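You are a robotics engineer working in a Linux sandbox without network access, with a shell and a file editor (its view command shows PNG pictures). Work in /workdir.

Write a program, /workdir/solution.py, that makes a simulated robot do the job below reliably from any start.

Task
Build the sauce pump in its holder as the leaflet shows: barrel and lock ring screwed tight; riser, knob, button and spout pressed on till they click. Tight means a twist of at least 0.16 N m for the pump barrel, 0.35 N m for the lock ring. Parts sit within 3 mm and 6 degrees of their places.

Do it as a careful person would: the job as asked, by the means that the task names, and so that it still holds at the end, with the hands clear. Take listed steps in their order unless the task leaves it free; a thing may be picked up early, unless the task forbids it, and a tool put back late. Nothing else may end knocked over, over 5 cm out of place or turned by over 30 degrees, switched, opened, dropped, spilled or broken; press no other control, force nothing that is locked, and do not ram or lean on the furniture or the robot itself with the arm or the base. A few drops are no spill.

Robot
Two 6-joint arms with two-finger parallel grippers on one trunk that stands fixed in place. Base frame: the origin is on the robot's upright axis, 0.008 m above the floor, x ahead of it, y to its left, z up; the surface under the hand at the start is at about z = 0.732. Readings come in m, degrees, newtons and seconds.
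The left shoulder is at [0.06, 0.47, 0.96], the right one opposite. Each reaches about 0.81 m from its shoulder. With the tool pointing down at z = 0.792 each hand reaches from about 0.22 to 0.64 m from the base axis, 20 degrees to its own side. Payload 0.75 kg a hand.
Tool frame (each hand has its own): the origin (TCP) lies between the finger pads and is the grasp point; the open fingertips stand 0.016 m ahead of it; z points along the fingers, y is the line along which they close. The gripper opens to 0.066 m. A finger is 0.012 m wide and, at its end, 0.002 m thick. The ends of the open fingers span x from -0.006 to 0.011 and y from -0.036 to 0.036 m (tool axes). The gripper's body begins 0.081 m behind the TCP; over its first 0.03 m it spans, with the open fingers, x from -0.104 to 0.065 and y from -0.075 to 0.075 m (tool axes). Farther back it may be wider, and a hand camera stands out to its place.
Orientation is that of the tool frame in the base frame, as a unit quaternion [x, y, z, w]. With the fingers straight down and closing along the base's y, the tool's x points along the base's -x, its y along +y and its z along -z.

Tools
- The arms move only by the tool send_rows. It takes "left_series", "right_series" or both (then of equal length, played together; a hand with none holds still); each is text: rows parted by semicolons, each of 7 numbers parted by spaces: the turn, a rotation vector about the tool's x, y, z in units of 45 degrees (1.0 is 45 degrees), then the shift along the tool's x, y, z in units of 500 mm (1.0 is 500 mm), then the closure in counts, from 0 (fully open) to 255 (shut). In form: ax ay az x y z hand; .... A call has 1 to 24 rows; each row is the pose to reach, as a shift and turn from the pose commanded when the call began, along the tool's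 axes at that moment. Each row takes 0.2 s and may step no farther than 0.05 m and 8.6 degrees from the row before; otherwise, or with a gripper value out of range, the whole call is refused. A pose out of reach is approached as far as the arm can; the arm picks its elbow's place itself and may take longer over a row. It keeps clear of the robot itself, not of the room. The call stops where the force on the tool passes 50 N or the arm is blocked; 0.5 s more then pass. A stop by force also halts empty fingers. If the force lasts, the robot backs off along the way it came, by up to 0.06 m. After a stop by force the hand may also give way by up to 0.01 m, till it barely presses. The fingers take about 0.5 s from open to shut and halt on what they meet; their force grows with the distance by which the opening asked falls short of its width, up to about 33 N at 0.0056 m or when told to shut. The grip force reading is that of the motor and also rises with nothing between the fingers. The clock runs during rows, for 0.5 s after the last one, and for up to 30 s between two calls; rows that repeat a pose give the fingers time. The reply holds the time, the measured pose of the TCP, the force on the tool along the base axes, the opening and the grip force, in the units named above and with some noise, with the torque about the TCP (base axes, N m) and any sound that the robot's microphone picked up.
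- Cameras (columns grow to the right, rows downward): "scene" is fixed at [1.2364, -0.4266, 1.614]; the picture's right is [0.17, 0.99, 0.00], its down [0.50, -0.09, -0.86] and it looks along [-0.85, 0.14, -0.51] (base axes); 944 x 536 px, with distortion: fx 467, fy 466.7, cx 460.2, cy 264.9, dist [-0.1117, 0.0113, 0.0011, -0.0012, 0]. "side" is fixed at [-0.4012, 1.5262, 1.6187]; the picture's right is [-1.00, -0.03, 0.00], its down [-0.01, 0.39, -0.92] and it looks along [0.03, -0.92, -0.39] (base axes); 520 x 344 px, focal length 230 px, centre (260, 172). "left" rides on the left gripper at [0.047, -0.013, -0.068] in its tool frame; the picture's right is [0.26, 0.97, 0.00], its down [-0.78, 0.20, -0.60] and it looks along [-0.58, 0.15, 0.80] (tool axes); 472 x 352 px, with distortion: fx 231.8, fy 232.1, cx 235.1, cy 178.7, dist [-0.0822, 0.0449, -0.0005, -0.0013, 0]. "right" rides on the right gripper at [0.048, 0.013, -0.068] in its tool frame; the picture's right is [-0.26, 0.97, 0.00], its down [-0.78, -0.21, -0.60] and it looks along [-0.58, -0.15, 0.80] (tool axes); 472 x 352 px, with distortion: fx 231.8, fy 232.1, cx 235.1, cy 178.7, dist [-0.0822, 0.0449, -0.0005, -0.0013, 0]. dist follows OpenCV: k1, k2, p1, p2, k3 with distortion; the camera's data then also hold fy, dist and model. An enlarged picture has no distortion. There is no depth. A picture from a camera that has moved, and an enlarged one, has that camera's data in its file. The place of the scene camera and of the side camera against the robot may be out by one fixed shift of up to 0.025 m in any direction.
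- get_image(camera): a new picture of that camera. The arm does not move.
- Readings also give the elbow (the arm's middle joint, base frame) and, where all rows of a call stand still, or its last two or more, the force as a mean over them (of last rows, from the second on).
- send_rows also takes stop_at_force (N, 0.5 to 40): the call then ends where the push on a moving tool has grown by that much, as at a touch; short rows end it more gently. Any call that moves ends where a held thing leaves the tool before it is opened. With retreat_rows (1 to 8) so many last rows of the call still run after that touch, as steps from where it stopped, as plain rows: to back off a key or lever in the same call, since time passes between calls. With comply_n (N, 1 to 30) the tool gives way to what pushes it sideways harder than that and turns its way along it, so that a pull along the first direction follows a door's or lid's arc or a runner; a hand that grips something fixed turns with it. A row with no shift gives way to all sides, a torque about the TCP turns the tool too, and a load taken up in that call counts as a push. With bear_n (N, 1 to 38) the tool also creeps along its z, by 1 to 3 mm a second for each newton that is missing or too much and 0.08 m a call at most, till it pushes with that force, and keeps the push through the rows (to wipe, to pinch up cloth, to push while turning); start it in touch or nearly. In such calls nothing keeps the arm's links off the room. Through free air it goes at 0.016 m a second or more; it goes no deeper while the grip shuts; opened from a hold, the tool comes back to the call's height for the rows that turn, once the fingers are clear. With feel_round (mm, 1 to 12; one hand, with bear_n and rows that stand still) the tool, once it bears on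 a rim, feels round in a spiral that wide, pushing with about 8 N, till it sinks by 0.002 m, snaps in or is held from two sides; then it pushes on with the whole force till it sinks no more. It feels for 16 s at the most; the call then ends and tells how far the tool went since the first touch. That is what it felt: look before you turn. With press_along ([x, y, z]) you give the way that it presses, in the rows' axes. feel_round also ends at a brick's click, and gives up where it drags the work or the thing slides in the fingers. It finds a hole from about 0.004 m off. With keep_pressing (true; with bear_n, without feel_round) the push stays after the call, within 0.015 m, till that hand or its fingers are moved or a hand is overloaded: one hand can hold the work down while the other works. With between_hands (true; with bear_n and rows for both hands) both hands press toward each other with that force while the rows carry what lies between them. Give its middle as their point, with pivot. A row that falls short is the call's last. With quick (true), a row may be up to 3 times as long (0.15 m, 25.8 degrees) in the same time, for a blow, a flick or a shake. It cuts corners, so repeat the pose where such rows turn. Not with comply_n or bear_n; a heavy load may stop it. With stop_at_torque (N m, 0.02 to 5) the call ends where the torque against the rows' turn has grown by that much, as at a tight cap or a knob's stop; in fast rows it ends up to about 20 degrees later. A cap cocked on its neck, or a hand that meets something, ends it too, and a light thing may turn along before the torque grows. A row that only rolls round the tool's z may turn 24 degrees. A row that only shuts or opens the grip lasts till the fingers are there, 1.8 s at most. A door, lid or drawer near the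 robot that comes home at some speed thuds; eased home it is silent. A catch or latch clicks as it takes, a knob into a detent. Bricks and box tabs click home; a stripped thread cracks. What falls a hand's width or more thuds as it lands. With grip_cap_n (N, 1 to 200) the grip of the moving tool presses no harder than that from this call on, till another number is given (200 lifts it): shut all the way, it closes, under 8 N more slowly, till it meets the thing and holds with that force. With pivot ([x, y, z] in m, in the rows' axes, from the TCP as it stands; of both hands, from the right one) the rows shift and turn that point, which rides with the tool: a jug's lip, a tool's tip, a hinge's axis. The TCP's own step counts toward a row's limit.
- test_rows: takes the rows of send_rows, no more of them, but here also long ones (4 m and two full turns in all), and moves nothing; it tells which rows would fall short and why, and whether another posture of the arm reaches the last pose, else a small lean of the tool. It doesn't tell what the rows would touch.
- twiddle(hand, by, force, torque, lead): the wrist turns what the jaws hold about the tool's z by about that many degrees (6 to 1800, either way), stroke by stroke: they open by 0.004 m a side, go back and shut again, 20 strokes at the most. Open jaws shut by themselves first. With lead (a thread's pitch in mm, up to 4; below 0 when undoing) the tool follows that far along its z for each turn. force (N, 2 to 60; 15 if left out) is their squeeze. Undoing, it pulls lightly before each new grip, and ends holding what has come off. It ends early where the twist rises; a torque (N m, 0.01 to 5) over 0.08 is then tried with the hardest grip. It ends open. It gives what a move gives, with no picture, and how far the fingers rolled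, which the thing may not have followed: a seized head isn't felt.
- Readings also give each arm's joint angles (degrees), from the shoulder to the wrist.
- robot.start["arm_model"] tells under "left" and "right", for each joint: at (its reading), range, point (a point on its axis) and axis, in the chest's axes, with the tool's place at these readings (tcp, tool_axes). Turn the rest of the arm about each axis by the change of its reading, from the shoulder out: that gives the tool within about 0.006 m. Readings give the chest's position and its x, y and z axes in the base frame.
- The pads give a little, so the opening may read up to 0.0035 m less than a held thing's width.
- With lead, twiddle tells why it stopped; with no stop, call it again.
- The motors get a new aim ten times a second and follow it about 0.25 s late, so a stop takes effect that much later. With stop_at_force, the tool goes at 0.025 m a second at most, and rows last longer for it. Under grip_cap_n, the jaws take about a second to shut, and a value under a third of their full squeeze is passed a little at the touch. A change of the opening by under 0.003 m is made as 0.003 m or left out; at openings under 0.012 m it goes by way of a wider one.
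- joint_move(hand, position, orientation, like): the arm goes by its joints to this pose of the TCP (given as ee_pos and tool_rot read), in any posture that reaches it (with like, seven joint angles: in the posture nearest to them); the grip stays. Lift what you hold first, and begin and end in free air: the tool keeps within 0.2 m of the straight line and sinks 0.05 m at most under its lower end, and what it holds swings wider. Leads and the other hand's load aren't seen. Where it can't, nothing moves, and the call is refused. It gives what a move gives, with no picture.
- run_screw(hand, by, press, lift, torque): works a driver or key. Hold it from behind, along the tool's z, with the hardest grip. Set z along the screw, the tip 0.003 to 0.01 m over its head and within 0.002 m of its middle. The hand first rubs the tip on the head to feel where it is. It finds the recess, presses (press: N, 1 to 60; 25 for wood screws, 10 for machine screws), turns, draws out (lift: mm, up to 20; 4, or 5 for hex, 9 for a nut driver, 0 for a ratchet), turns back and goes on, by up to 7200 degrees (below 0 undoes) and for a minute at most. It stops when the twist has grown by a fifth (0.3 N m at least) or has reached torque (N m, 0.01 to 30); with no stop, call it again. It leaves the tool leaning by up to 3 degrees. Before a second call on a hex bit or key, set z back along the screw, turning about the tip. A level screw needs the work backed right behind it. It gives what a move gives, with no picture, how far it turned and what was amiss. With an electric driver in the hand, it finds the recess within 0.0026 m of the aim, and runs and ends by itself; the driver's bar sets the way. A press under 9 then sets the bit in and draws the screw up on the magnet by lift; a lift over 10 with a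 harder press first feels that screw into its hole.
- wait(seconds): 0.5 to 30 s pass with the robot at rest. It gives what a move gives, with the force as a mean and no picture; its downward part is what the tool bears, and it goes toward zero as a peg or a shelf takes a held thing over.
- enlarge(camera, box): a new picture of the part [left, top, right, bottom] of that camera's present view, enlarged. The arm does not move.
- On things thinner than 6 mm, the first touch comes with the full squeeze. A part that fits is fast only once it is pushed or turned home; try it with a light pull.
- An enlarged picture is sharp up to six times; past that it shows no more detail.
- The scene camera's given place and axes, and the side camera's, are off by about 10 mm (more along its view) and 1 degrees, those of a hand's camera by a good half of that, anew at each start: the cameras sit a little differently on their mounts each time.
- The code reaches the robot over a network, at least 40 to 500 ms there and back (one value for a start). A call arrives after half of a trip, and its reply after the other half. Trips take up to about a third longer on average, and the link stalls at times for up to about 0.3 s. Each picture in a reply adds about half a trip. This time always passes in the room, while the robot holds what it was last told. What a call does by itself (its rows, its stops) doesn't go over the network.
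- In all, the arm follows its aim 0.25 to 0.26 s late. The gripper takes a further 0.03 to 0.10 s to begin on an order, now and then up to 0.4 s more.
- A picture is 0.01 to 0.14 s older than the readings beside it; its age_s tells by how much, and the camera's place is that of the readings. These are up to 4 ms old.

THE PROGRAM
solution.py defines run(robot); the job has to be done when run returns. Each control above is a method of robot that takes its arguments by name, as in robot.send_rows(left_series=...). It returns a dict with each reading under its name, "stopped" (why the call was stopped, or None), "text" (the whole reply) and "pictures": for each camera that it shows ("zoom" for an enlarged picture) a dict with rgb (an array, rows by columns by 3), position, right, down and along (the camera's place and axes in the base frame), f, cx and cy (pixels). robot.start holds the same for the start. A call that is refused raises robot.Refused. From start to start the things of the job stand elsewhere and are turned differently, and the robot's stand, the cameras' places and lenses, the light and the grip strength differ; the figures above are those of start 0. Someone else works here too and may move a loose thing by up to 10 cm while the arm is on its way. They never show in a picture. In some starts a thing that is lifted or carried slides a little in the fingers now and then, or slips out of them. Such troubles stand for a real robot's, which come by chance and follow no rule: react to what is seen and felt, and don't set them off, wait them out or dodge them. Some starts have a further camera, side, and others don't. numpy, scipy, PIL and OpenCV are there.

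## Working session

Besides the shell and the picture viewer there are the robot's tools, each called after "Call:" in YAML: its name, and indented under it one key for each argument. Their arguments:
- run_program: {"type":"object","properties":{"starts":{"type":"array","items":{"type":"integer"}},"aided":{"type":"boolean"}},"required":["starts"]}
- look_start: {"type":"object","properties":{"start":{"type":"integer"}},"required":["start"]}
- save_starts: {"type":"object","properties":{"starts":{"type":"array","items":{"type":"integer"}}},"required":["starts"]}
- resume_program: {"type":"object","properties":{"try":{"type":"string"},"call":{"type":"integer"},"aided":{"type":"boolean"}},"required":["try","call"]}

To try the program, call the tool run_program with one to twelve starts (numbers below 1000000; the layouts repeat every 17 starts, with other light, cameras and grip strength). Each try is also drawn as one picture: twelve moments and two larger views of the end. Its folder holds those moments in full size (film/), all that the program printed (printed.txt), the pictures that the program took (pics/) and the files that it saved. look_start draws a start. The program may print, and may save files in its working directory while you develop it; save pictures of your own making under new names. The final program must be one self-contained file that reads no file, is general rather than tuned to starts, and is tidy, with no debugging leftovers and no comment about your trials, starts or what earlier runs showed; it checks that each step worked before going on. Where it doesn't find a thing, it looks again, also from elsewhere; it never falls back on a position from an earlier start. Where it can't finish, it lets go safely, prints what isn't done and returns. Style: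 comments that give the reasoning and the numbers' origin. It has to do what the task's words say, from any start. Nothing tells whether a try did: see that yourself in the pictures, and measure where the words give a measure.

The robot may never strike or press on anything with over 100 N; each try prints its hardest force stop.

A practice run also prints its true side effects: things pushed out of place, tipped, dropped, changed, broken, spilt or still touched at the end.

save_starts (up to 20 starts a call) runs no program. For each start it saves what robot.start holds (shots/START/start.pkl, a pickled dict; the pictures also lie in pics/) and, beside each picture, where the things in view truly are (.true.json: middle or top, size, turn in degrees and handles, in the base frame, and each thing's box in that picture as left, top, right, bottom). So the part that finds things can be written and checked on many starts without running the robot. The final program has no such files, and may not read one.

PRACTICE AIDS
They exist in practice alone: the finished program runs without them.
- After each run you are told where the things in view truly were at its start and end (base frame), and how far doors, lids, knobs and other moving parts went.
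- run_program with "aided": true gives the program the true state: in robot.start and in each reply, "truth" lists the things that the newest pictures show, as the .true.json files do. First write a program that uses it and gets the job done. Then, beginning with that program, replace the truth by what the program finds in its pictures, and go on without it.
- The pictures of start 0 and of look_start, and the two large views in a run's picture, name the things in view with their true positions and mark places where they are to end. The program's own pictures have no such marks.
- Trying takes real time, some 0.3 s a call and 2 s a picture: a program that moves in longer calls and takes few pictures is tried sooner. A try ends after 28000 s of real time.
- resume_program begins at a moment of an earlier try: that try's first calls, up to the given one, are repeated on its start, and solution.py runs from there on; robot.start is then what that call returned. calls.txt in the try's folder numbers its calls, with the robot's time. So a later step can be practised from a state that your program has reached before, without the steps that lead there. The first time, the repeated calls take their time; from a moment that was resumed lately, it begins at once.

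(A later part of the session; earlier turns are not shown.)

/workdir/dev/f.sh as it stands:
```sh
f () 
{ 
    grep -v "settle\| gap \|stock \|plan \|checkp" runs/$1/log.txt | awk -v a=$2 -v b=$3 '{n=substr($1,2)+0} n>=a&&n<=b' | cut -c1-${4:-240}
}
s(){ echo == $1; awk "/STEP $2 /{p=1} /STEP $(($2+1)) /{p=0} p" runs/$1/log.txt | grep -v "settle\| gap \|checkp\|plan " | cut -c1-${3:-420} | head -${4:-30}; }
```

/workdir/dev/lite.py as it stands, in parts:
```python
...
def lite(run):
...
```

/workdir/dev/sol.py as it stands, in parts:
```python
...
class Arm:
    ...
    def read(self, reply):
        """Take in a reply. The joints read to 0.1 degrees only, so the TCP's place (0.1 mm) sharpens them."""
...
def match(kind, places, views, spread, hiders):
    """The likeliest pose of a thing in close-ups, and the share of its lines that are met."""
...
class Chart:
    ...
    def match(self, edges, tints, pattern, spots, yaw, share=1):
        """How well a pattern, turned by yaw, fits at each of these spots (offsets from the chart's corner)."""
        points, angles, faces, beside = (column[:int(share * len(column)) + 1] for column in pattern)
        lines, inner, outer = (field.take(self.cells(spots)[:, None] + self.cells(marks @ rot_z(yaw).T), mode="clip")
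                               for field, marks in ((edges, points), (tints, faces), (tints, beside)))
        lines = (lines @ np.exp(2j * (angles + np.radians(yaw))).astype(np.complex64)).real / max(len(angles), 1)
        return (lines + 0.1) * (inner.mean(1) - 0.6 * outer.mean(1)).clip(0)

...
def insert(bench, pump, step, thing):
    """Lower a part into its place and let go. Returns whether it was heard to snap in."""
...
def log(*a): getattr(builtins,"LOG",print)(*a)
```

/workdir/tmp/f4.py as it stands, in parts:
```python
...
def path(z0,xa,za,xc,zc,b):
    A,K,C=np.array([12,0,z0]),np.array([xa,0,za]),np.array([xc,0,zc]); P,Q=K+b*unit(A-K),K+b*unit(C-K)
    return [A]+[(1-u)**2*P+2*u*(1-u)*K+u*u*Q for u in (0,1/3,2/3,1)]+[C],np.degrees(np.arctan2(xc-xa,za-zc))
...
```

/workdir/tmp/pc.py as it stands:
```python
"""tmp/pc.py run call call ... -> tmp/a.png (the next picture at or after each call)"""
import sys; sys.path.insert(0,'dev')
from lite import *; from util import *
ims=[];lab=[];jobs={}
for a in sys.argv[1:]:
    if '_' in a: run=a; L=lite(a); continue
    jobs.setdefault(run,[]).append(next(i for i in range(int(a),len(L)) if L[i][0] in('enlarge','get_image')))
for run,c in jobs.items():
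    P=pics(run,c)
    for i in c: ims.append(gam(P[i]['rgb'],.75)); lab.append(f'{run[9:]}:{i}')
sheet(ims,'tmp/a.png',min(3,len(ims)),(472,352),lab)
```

```bash
cd /workdir && cat tmp/t.py dev/lite.py; python3 - <<'E'
import sys; sys.path.insert(0,'dev')
from lite import *
L=lite('050_start90')
for i in range(244,270):
    n,k,r=L[i]
    print(i,n,r.get('left_ft_force'),r.get('heard'),[(x['name'][-6:],x['centre'],x['tilt']) for x in r.get('truth',[]) if any(s in x['name'] for s in('ball','barrel','block'))])
E
```

```text
import sys; sys.path.insert(0,'dev')
import rec,numpy as np
from lite import *; L=lite(sys.argv[1]); names=sys.argv[4].split(',')
for i in range(int(sys.argv[2]),int(sys.argv[3])+1):
    n,k,r=L[i]
    if n!='send_rows': continue
    h='left' if 'left_series' in k else 'right'; rows=k[h+'_series'].split(';')
    T=[(np.round(np.array(x['centre'])*1000,1).tolist(),x.get('yaw_deg',x.get('turn')),x.get('tilt_deg',x.get('tilt'))) for nm in names for x in r.get('truth') or [] if nm in x['name']]
    print(i,len(rows),(np.array(r[h+'_ee_pos'])*1000).round(1).tolist(),np.round(r[h+'_ft_force']).astype(int).tolist(),r[h+'_moment'],r[h+'_finger_gap'],r[h+'_grip_force'],T)
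"""logs without pictures, cached"""
import pickle,os
def lite(run):
    p=f'/workdir/runs/{run}/'; 
    if os.path.exists(p+'lite.pkl'): return pickle.load(open(p+'lite.pkl','rb'))
    out=[]
    with open(p+'log.pkl','rb') as f:
        while True:
            try: n,kw,r=pickle.load(f)
            except Exception: break
            r.pop('pictures',None); out.append((n,kw,r))
    pickle.dump(out,open(p+'lite.pkl','wb')); return out
def pics(run,calls):
    import cv2; out={}
    with open(f'/workdir/runs/{run}/log.pkl','rb') as f:
        for i in range(max(calls)+1):
            n,kw,r=pickle.load(f)
            if i in calls and r.get('pictures'): p=list(r['pictures'].values())[0]; p['rgb']=cv2.imdecode(p['rgb'],cv2.IMREAD_COLOR); out[i]=p
    return out
244 send_rows [2.9, -1.2, -6.6] None [(' block', [0.481, 0.065, 0.764], 0), ('e ball', [0.48, 0.094, 0.767], 58), ('e ball', [0.48, 0.028, 0.767], 50), ('barrel', [0.309, 0.324, 0.8], 85)]
245 get_image None None [(' block', [0.481, 0.065, 0.764], 0), ('e ball', [0.48, 0.094, 0.767], 58), ('e ball', [0.48, 0.028, 0.767], 50), ('barrel', [0.309, 0.324, 0.8], 85)]
246 send_rows [-6.6, 3.8, 0.6] None [(' block', [0.481, 0.065, 0.764], 0), ('e ball', [0.48, 0.094, 0.767], 58), ('e ball', [0.48, 0.028, 0.767], 50), ('barrel', [0.479, 0.095, 0.848], 2)]
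247 get_image None None [(' block', [0.481, 0.065, 0.764], 0), ('e ball', [0.48, 0.094, 0.767], 58), ('e ball', [0.48, 0.028, 0.767], 50), ('barrel', [0.479, 0.095, 0.848], 2)]
248 send_rows [8.5, -2.0, -5.5] None [(' block', [0.481, 0.065, 0.764], 0), ('e ball', [0.48, 0.094, 0.767], 58), ('e ball', [0.48, 0.028, 0.767], 50), ('barrel', [0.436, 0.174, 0.85], 2)]
249 enlarge None None [(' block', [0.481, 0.065, 0.764], 0), ('e ball', [0.48, 0.094, 0.767], 58), ('e ball', [0.48, 0.028, 0.767], 50), ('barrel', [0.436, 0.174, 0.85], 2)]
250 send_rows [-10.3, 5.0, 0.1] None [(' block', [0.481, 0.065, 0.764], 0), ('e ball', [0.48, 0.094, 0.767], 58), ('e ball', [0.48, 0.028, 0.767], 50), ('barrel', [0.48, 0.098, 0.847], 2)]
251 send_rows [-7.9, 4.2, -0.5] None [(' block', [0.481, 0.065, 0.764], 0), ('e ball', [0.48, 0.094, 0.767], 58), ('e ball', [0.48, 0.028, 0.767], 50), ('barrel', [0.48, 0.095, 0.834], 2)]
252 send_rows [2.1, -2.3, -1.6] None [(' block', [0.481, 0.065, 0.764], 0), ('e ball', [0.48, 0.094, 0.767], 58), ('e ball', [0.48, 0.028, 0.767], 50), ('barrel', [0.481, 0.094, 0.834], 2)]
253 send_rows [2.0, -1.2, 0.9] None [(' block', [0.481, 0.065, 0.764], 0), ('e ball', [0.48, 0.094, 0.767], 58), ('e ball', [0.48, 0.028, 0.767], 50), ('barrel', [0.481, 0.094, 0.835], 2)]
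254 send_rows [-6.8, 3.7, 0.3] None [(' block', [0.481, 0.065, 0.764], 0), ('e ball', [0.48, 0.094, 0.767], 58), ('e ball', [0.48, 0.028, 0.767], 50), ('barrel', [0.48, 0.094, 0.831], 2)]
255 send_rows [-8.7, 4.2, 2.2] None [(' block', [0.481, 0.065, 0.764], 0), ('e ball', [0.48, 0.094, 0.767], 58), ('e ball', [0.48, 0.028, 0.767], 50), ('barrel', [0.481, 0.093, 0.83], 2)]
256 send_rows [-0.8, -1.5, 2.1] None [(' block', [0.481, 0.068, 0.764], 0), ('e ball', [0.48, 0.096, 0.767], 58), ('e ball', [0.48, 0.03, 0.767], 50), ('barrel', [0.478, 0.091, 0.828], 8)]
257 send_rows [-10.8, 3.2, 2.2] None [(' block', [0.481, 0.068, 0.764], 0), ('e ball', [0.481, 0.096, 0.767], 58), ('e ball', [0.48, 0.03, 0.767], 50), ('barrel', [0.479, 0.091, 0.828], 8)]
258 send_rows [-1.0, -1.9, 3.8] None [(' block', [0.482, 0.068, 0.764], 0), ('e ball', [0.481, 0.096, 0.767], 58), ('e ball', [0.48, 0.03, 0.767], 50), ('barrel', [0.479, 0.091, 0.828], 8)]
259 send_rows [-8.9, 1.5, 5.6] None [(' block', [0.482, 0.068, 0.764], 0), ('e ball', [0.481, 0.096, 0.767], 58), ('e ball', [0.48, 0.03, 0.767], 50), ('barrel', [0.479, 0.091, 0.827], 8)]
260 send_rows [-8.7, 3.8, -1.9] None [(' block', [0.481, 0.068, 0.764], 0), ('e ball', [0.481, 0.096, 0.767], 58), ('e ball', [0.48, 0.03, 0.767], 50), ('barrel', [0.479, 0.091, 0.828], 9)]
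261 send_rows [-1.7, 0.4, 0.1] None [(' block', [0.482, 0.068, 0.764], 0), ('e ball', [0.499, 0.108, 0.791], 41), ('e ball', [0.481, 0.03, 0.767], 50), ('barrel', [0.442, 0.06, 0.795], 119)]
262 send_rows [-1.2, -0.1, -4.1] None [(' block', [0.482, 0.067, 0.764], 0), ('e ball', [0.619, 0.26, 0.75], 120), ('e ball', [0.481, 0.03, 0.767], 50), ('barrel', [0.422, 0.071, 0.785], 119)]
263 enlarge None None [(' block', [0.482, 0.067, 0.764], 0), ('e ball', [0.619, 0.26, 0.75], 120), ('e ball', [0.481, 0.03, 0.767], 50), ('barrel', [0.422, 0.071, 0.785], 119)]
264 send_rows [7.6, -9.1, 0.6] None [(' block', [0.482, 0.067, 0.764], 0), ('e ball', [0.619, 0.26, 0.75], 120), ('e ball', [0.481, 0.03, 0.767], 50), ('barrel', [0.422, 0.071, 0.785], 119)]
265 enlarge None None [(' block', [0.482, 0.067, 0.764], 0), ('e ball', [0.619, 0.26, 0.75], 120), ('e ball', [0.481, 0.03, 0.767], 50), ('barrel', [0.422, 0.071, 0.785], 119)]
266 send_rows [5.7, -7.9, 0.2] None [(' block', [0.482, 0.067, 0.764], 0), ('e ball', [0.619, 0.26, 0.75], 120), ('e ball', [0.481, 0.03, 0.767], 50), ('barrel', [0.422, 0.071, 0.785], 119)]
267 enlarge None None [(' block', [0.482, 0.067, 0.764], 0), ('e ball', [0.619, 0.26, 0.75], 120), ('e ball', [0.481, 0.03, 0.767], 50), ('barrel', [0.422, 0.071, 0.785], 119)]
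268 send_rows [-2.2, 3.6, -2.3] None [(' block', [0.482, 0.067, 0.764], 0), ('e ball', [0.619, 0.26, 0.75], 120), ('e ball', [0.481, 0.03, 0.767], 50), ('barrel', [0.422, 0.071, 0.785], 119)]
269 send_rows [0.9, 0.1, -3.9] None [(' block', [0.482, 0.067, 0.764], 0), ('e ball', [0.619, 0.26, 0.75], 120), ('e ball', [0.481, 0.03, 0.767], 50), ('barrel', [0.422, 0.071, 0.785], 119)]
```

```bash
cd /workdir && cat > tmp/s2.py <<'E'
import re,glob,sys,collections,numpy as np
D=collections.defaultdict(list)
for pat in sys.argv[1:]:
  for p in sorted(glob.glob(f'runs/{pat}*')):
    t=open(p+'/log.txt').read()
    for s in t.split('] STEP ')[1:]:
        k=s.split('\n')[0]; L=[l for l in s.split('\n')]
        for i,l in enumerate(L):
            if ' release' in l:
                j=max(n for n in range(i) if ' goal ' in L[n] or 'STEP' in L[n] or n==0)
                P=[re.findall(r'\((\S+) (\S+) (\S+) F(\S+)\)',x) for x in L[j:i] if ' path (' in x]
                if not P: continue
                if k.split()[0] in('4','12','13','14') and len(P)>1: P=P[:-1]
                m=re.findall(r'\], \S+, (\d+), \[',l)
                D[k].append(f'{float(P[-1][-1][2]):.1f}'+(f't{m[-1]}' if m and int(m[-1])>2 and 'ball' not in k else '')+('*' if any(len(x)>2 for x in P[1:]) and k[0] not in '78' else ''))
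for k,v in D.items(): print(k,' '.join(sorted(v,key=lambda x:float(re.match(r'-?[\d.]+',x)[0]))))
E
python3 tmp/s2.py 046 050
```

```text
0 valve block -0.6 -0.6 -0.2 -0.1 0.0 0.1 0.2 0.2 0.2 0.3 0.4 0.6 1.1 1.1 1.3 1.5 1.6 3.4 3.5
1 valve ball -3.3 -3.3 -2.7 -2.4 -2.1 -1.3 -1.3 -1.2 -0.9 -0.9 -0.3 -0.1 -0.0 0.1 0.3 0.4 0.7 0.7 0.8
3 pump barrel -0.2 -0.2* -0.0* -0.0* 0.1 0.1 0.2* 0.2 0.3 0.3 0.4* 0.4 0.5 0.5 1.0 1.0t3 1.0 3.6t8
4 riser pipe 0.1* 0.6 0.6 0.6 0.8 0.8* 0.9 1.1* 1.3* 1.4 1.5 1.6 1.6 1.7 2.2 2.5 2.6
5 return spring -2.0 -1.7 -1.1t4 -1.1t3 -1.0 -1.0t3 -0.9t5 -0.8 -0.8t4* -0.5 -0.4t178 -0.3 0.0 0.3 0.3 0.4 0.8
6 piston -4.7t45* -1.5 -0.9 -0.9 -0.8 -0.5 -0.5 -0.5 -0.5 -0.4 -0.2 -0.2 0.0 0.0 0.0 0.1 1.9t3
7 rod guide -1.9 -0.1 0.0 0.1 0.1 0.3 0.3 0.5 0.6 0.6 0.7 0.7 0.7 0.7 0.8 1.3
8 pump lid -3.4 -2.9t5 -2.4t6 -1.6t4 -1.5 -1.3t4 -1.3 -1.2t4 -1.1t4 -1.1t3 -1.0 -0.9t6 -0.7 -0.4 -0.2 -0.2t6 0.2t5 2.0t6
9 lock ring -2.4 -0.6 -0.4 -0.1 -0.1 0.0 0.2 0.4 0.5 0.5 0.6 0.6 0.6 0.7 0.7 1.1
10 portion ring -1.1 -1.0 -0.9 -0.8* -0.6 -0.4 -0.3 -0.3 -0.2 0.0 0.3 0.3* 0.6 0.7 2.1
11 portion ring -6.4* -1.5 -1.2 -1.1 -1.0 -1.0 -0.8 -0.7 -0.7 -0.7 -0.6 -0.4 -0.3 -0.3 0.4
12 pump knob -5.9 -5.8 -5.6 -5.2 -4.8 -4.7 -4.5 -4.3 -4.2t179 -4.1 -0.7 -0.6 -0.3 0.7 0.9 1.1 1.1 1.1 1.1 1.2 1.4 1.5* 1.5
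13 colour button -0.4 0.1 0.1 0.2 0.8 0.8 1.1 1.1 1.3 1.3 1.4 1.5 2.0
14 spout -0.3 0.9 1.0 1.1 1.1 1.3 1.3 1.5 1.7 1.7 1.8 1.9 1.9
```

```bash
cd /workdir && . dev/f.sh; s 050_start78 9 520 26; s 050_start94 0 480 40 | tail -16
```

```text
== 050_start78
[646] STEP 9 lock ring
[646] hold left lean 49 [ 0.57 -0.02  0.75] pick [ 48.  67.  50. -46.  23.  59.]
[650]  hover 0.56 [-0.79 -0.27  0.41] [-0.05 -1.33 -0.  ]
[655]  in hand 0.56 [-1.43  0.92  0.45] [ 0.43 -0.27 -0.51] 0.055
[655] hold left lean 50 [ 0.45 -0.14  0.87] goal [ 54.  59.  44.  22.  30. -29.]
[657]  in hand 0.59 [-0.04  0.14  0.1 ] [ 0.03  0.02 -0.04] 0.055
[659]  mouth 0.7 [-0.97 -0.06 -0.52]
[682]  path (-0.1 -0.5 60.5 F1) (-1.7 -0.2 55.6 F-1) (0.5 -0.4 53.8 F2) (0.4 -0.2 50.6 F2) (0.4 -0.4 48.2 F2) (0.2 -0.6 46.5 F1) (0.1 -0.7 45.4 F2) (0.4 -0.4 40.7 F2) (-0.9 -0.1 37.0 F0) (-0.5 -0.4 33.0 F1) (-0.3 -0.5 30.2 F2) (0.3 -0.1 25.1 F0) (-0.0 0.2 19.6 F1) (-0.2 0.3 15.0 F1) (-0.3 -0.8 12.7 F2) (0.5 -1.1 9.3 F0) (-1.0 -0.4 6.1 F1) (-0.4 -0.3 4.8 F4) (0.1 -0.6 4.9 F3) (0.3 -1.0 4.9 F5)
[700]  path (0.2 -0.7 4.9 F5) (0.5 -0.8 4.8 F5) (0.2 -0.7 5.0 F3) (-0.1 -1.0 4.7 F3) (0.7 -1.1 5.0 F3) (-0.3 -0.8 5.0 F4) (-0.1 -1.2 5.3 F2) (0.6 -0.6 4.9 F5) (-1.2 -1.2 4.8 F4) (1.5 -1.9 4.7 F8) (0.5 -3.2 12.2 F6) (-0.8 -1.8 5.0 F2) (0.4 -0.7 4.6 F6) (0.9 -2.8 11.2 F10) (1.1 -2.8 4.5 F9) (0.5 -0.5 4.6 F4) (-1.3 -2.1 4.8 F3) (1.3 -1.0 5.0 F2)
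[700]  path 
[701] TROUBLE it does not go in [([0.457, -0.149, 0.931], -104.0, 0, [0.92, 0.943])] 
[701] hold left lean 50 [ 0.45 -0.14  0.87] goal [ 55.  58.  44.  22.  30. -29.]
[703]  in hand 0.55 [ 3.17 -0.15  2.73] [-0.16 -0.93  0.17] 0.055
[703] hold left lean 49 [ 0.45 -0.15  0.87] goal [59. 58. 45. -7. 29.  9.]
[705]  in hand 0.6 [ 0.03 -0.04  0.  ] [-0.   -0.07  0.  ] 0.055
[707]  mouth 0.7 [-0.87  0.66 -0.26]
[724]  path (0.1 1.1 54.2 F-1) (-0.2 0.3 49.1 F0) (0.3 -0.5 47.4 F1) (-0.5 0.4 44.0 F1) (-0.3 0.5 36.5 F1) (1.6 1.3 31.6 F2) (-0.2 0.3 26.0 F1) (1.0 -0.0 24.3 F2) (0.1 -0.0 19.4 F1) (0.5 0.2 14.4 F2) (1.2 0.1 10.0 F2) (0.7 -0.2 7.3 F6) (1.0 -0.2 7.4 F4) (0.9 -0.2 7.3 F4)
[742]  path (1.2 -0.3 7.8 F4) (1.8 -0.9 7.2 F8) (1.1 -0.2 7.6 F3) (0.7 -0.8 7.3 F5) (1.3 0.1 8.1 F5) (1.4 -2.3 14.2 F7) (1.6 -1.7 7.3 F7) (2.5 -0.3 7.7 F8) (1.5 -1.7 7.6 F10) (2.6 -1.3 8.1 F8) (1.9 0.2 8.0 F8) (1.9 -1.9 8.1 F7) (3.0 0.7 8.8 F4) (1.8 -0.7 9.2 F6) (2.5 -1.3 8.6 F6) (3.2 0.6 8.5 F6) (1.8 -1.5 8.4 F9) (2.8 -0.6 9.1 F4)
[742]  path 
[743] TROUBLE it does not go in [([0.459, -0.149, 0.931], -88.0, 2, [0.918, 0.943])] 
[743] hold left lean 49 [ 0.45 -0.14  0.87] goal [59. 57. 45. -7. 29.  9.]
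[745]  in hand 0.53 [ 5.75 -0.04  5.72] [-0.19 -2.21  0.2 ] 0.055
[745] hold left lean 46 [ 0.45 -0.14  0.88] goal [59. 58. 41. -6. 35.  8.]
[747]  in hand 0.56 [-0.05 -0.05  0.07] [-0.09 -0.03  0.09] 0.055
[749]  mouth 0.7 [1.08 0.5  0.45]
[775]  path (-0.1 -1.0 57.3 F2) (-0.8 -0.2 54.1 F0) (-0.8 -0.4 49.0 F-1) (0.5 -0.3 46.6 F2) (0.9 -1.0 44.2 F2) (0.1 -0.3 38.7 F1) (0.2 -0.5 34.8 F2) (-0.6 -0.5 30.8 F-1) (0.1 -1.1 28.6 F2) (-0.4 -0.9 23.8 F1) (-0.5 -1.1 20.6 F2) (-0.2 -1.3 17.0 F2) (-0.7 -1.3 14.5 F-0) (-0.7 -0.4 7.9 F-0) (-0.1 -1.9 6.7 F2) (0.8 -0.2 4.5 F3) (-0.1 -1.3 2.9 F2) (0.1 -1.3 1.6 F2) (1.2 -1.9 1.7 F5) (0.5 -1.1 0.5 F6) (1.5 -1.5 0.5 F5) (1.0 -0.9 0.4 F3) (1.5 -1.5 0.2 F11)
[187] hold right lean 3 [ 0.46 -0.06  0.77] goal [ 47.  62.  43.  -2.  76. 136.]
[189]  in hand 0.55 [-1.58 -0.19 -0.77] [-0.42  6.45  0.94] 0.0553
[189] hold right lean 9 [ 0.42 -0.4   0.76] put [ 14.  30. 110.  -6.  48. 151.]
[191]  in hand 0.62 [-0.07 -0.08 -0.03] [-0.08  0.1   0.02] 0.0553
[200]  path (-0.1 0.4 24.5 F-0) (-0.5 0.5 19.3 F1) (-0.0 0.8 14.5 F1) (1.1 1.0 10.2 F1) (0.6 1.1 5.7 F0) (-0.9 0.7 0.2 F-1) (-0.6 0.9 -1.1 F12) (-0.5 0.9 -1.1 F16) (-0.4 0.9 -1.1 F15)
[203] hold right lean 0 [ 0.42 -0.4   0.76] pick [ 12.  26. 117.   0.  37. 147.]
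[205]  hover 0.64 [-0.79 -1.02 -0.23] [ 0.   -0.1  -0.28]
[209]  in hand 0.59 [-0.27  0.97  0.33] [ 0.01 -0.19 -0.12] 0.0553
[209] hold right lean 0 [ 0.46 -0.06  0.77] goal [ 46.  60.  48.  -0.  72. 136.]
[211]  in hand 0.55 [-0.53  0.09  0.31] [0.18 2.51 0.19] 0.0553
[211] hold right lean 3 [ 0.46 -0.06  0.77] goal [ 47.  62.  44.  -2.  76. 137.]
[213]  in hand 0.55 [-0.09  0.01 -0.05] [0.08 0.05 0.07] 0.0553
[215]  mouth 0.49 [ 0.18 -0.39 -0.13]
[225]  path (0.3 0.4 12.8 F-0) (-0.4 -0.4 9.3 F-0) (-1.3 0.1 4.4 F-0) (-0.3 0.2 0.9 F1) (0.3 0.9 0.2 F8) (0.3 0.9 0.2 F9)
[225]  release [([0.46, -0.078, 0.753], -90.0, 0, [0.736, 0.77])]
[229]  after 0.61 [-1.06  0.44  0.91] [ 0.04  0.05 -0.12] [([0.46, -0.078, 0.753], -90.0, 0, [0.736, 0.77])]
```

```bash
cd /workdir && cat > tmp/u.py <<'E'
"""tmp/u.py RUN from to step names"""
import sys; sys.path.insert(0,'dev')
from lite import *; import numpy as np
L=lite(sys.argv[1]); names=sys.argv[5].split(',')
for i in range(int(sys.argv[2]),int(sys.argv[3])+1,int(sys.argv[4])):
    n,k,r=L[i]
    if n!='send_rows': continue
    h='left' if 'left_series' in k else 'right'
    print(i,*(np.array(r[h+'_ee_pos'])*1000).round(1),'F',*np.round(r[h+'_ft_force']).astype(int),r[h+'_finger_gap'],r.get('heard') or '',*[f"|{nm} {' '.join(str(round(c*1000)) for c in x['centre'])} t{x['tilt']} y{x['yaw']:.0f}" for nm in names for x in r.get('truth',[]) if nm in x['name']])
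E
python3 tmp/u.py 050_start78 676 702 2 "lock,lid,barrel"; python3 tmp/u.py 050_start78 720 744 4 "lock,lid,barrel";  python3 tmp/u.py 050_start78 768 778 2 "lock,lid,barrel"; python3 tmp/pc.py 050_start78 657 703 745; . dev/f.sh; s 050_start94 0 480 40 | tail -24 | head -9
```

```text
676 453.6 -145.6 890.1 F -4 4 1 0.055  |lock 459 -177 757 t0 y-88 |lock 459 -148 877 t2 y-103 |lid 460 -170 854 t0 y-89 |barrel 458 -149 812 t0 y71
678 454.3 -146.9 884.2 F -2 5 0 0.055  |lock 459 -177 757 t0 y-88 |lock 459 -150 871 t2 y-103 |lid 460 -170 854 t0 y-89 |barrel 458 -149 812 t0 y71
680 453.5 -146.2 879.8 F -7 8 4 0.055  |lock 459 -177 757 t0 y-88 |lock 458 -149 867 t0 y-103 |lid 460 -170 854 t0 y-88 |barrel 458 -149 812 t0 y72
682 454.2 -146.8 879.8 F 0 2 5 0.055  |lock 460 -177 757 t0 y-89 |lock 459 -149 867 t0 y-103 |lid 460 -171 854 t0 y-89 |barrel 459 -149 812 t0 y71
684 453.9 -146.0 879.7 F 2 -2 5 0.055  |lock 460 -177 757 t0 y-88 |lock 459 -149 867 t0 y-102 |lid 460 -170 854 t0 y-89 |barrel 459 -149 812 t0 y71
686 454.0 -145.5 879.6 F 0 -1 3 0.055  |lock 460 -176 757 t0 y-87 |lock 459 -148 867 t0 y-103 |lid 460 -169 854 t0 y-87 |barrel 458 -148 812 t0 y73
688 454.2 -146.2 879.9 F -1 2 4 0.055  |lock 459 -176 757 t0 y-88 |lock 459 -148 867 t0 y-103 |lid 459 -169 854 t0 y-87 |barrel 459 -148 812 t0 y72
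690 453.8 -146.6 879.8 F -3 5 5 0.055  |lock 459 -176 757 t0 y-88 |lock 458 -148 867 t0 y-103 |lid 458 -170 854 t0 y-87 |barrel 458 -148 812 t0 y72
692 454.1 -146.0 879.6 F 2 -1 8 0.055  |lock 460 -176 757 t0 y-87 |lock 458 -148 867 t0 y-103 |lid 459 -170 854 t0 y-87 |barrel 458 -148 812 t0 y72
694 453.1 -143.9 879.9 F -1 0 2 0.055  |lock 460 -176 757 t0 y-88 |lock 458 -147 867 t0 y-103 |lid 459 -169 854 t0 y-87 |barrel 458 -148 812 t0 y72
696 456.3 -147.0 886.1 F 1 0 10 0.055  |lock 459 -176 757 t0 y-88 |lock 461 -150 873 t2 y-103 |lid 459 -169 854 t0 y-88 |barrel 459 -148 812 t0 y71
698 453.5 -145.9 879.5 F 0 2 4 0.055  |lock 459 -176 757 t0 y-89 |lock 458 -148 867 t0 y-104 |lid 458 -170 854 t0 y-88 |barrel 458 -148 812 t0 y71
700 453.0 -144.7 879.9 F 0 0 2 0.055  |lock 459 -176 757 t0 y-88 |lock 458 -148 867 t0 y-104 |lid 458 -169 854 t0 y-88 |barrel 458 -148 812 t0 y72
702 453.6 -145.7 955.6 F 12 -13 0 0.055  |lock 459 -176 757 t0 y-88 |lock 458 -148 943 t1 y-104 |lid 458 -169 854 t0 y-88 |barrel 458 -148 812 t0 y72
720 450.6 -147.4 894.3 F -1 1 2 0.055  |lock 459 -176 757 t0 y-88 |lock 458 -148 874 t1 y-87 |lid 458 -169 854 t0 y-88 |barrel 458 -148 812 t0 y72
724 450.9 -147.7 887.2 F -6 12 4 0.055  |lock 460 -176 757 t0 y-88 |lock 459 -148 867 t0 y-87 |lid 459 -169 854 t0 y-88 |barrel 459 -148 812 t0 y71
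728 450.2 -147.2 887.2 F 2 -2 5 0.055  |lock 459 -176 757 t0 y-88 |lock 458 -148 867 t0 y-88 |lid 458 -169 854 t0 y-88 |barrel 458 -148 812 t0 y71
732 450.5 -147.7 887.6 F -2 7 8 0.055  |lock 459 -176 757 t0 y-89 |lock 459 -148 867 t1 y-87 |lid 458 -170 854 t0 y-89 |barrel 459 -148 812 t0 y71
736 450.3 -146.9 888.0 F 2 -3 7 0.055  |lock 459 -176 757 t0 y-89 |lock 459 -148 867 t0 y-87 |lid 458 -169 854 t0 y-89 |barrel 459 -148 812 t0 y70
740 450.7 -148.1 888.4 F 0 2 6 0.055  |lock 459 -177 757 t0 y-89 |lock 459 -149 867 t0 y-88 |lid 458 -171 854 t0 y-90 |barrel 459 -149 812 t0 y70
744 450.6 -147.0 958.6 F 4 -8 -1 0.055  |lock 459 -176 757 t0 y-89 |lock 459 -149 937 t2 y-88 |lid 458 -170 854 t0 y-89 |barrel 458 -148 812 t0 y71
768 452.1 -146.7 892.9 F 0 2 3 0.055  |lock 459 -176 757 t0 y-89 |lock 460 -148 871 t0 y-88 |lid 458 -170 854 t0 y-89 |barrel 458 -148 812 t0 y71
770 451.6 -147.8 889.9 F -4 5 2 0.055  |lock 459 -176 757 t0 y-89 |lock 459 -148 868 t4 y-88 |lid 458 -170 854 t0 y-89 |barrel 458 -148 812 t0 y71
772 451.9 -147.5 888.8 F -4 7 6 0.055  |lock 459 -176 757 t0 y-89 |lock 459 -148 867 t0 y-88 |lid 459 -170 854 t0 y-89 |barrel 459 -148 812 t0 y71
774 452.4 -147.6 888.7 F -1 1 3 0.055  |lock 460 -176 757 t0 y-89 |lock 460 -148 867 t0 y-88 |lid 459 -170 854 t0 y-89 |barrel 460 -148 812 t0 y70
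776 453.2 -148.0 888.7 F 3 -5 4 0.055  |lock 460 -176 757 t0 y-89 |lock 461 -149 867 t0 y-88 |lid 460 -170 854 t0 y-89 |barrel 460 -149 813 t0 y70
778 435.4 -124.6 916.0 F 8 -12 -2 0.066  |lock 460 -177 757 t0 y-89 |lock 460 -148 867 t0 y-87 |lid 459 -170 854 t0 y-89 |barrel 460 -149 812 t0 y70
[156]  in hand 0.54 [-0.57  0.14  0.16] [0.02 3.17 0.38] 0.0553
[156] hold right lean 3 [ 0.46 -0.06  0.77] goal [ 47.  62.  43.  -2.  77. 136.]
[158]  in hand 0.55 [-0.15 -0.01  0.17] [ 0.23 -0.04 -0.01] 0.0553
[160]  mouth 0.52 [ 0.63  0.06 -1.07]
[168]  path (-0.0 0.1 13.2 F0) (-0.4 -0.2 9.2 F2) (-0.2 -0.7 8.2 F5) (-0.1 -0.6 8.3 F3) (-0.0 -0.7 8.0 F12)
[186]  path (0.5 1.3 10.6 F8) (1.3 0.5 10.4 F4) (0.5 1.7 9.5 F12) (1.0 0.6 10.5 F4) (0.4 0.9 10.3 F6) (1.4 2.4 11.3 F12) (0.4 0.8 10.2 F4) (1.4 1.8 9.4 F3) (1.0 0.7 10.1 F7) (1.4 2.1 9.6 F11) (1.8 1.4 9.6 F4) (1.2 0.8 8.6 F9) (2.5 1.4 9.6 F2) (1.1 0.9 8.8 F12) (1.8 -0.1 8.8 F3) (1.5 2.8 8.0 F4) (0.2 0.5 8.0 F4) (1.8 1.2 9.3 F3)
[186]  path 
[187] TROUBLE it does not go in [([0.46, -0.078, 0.784], -91.0, 7, [0.759, 0.808])] 
[187] hold right lean 3 [ 0.46 -0.06  0.77] goal [ 47.  62.  43.  -2.  76. 136.]
```

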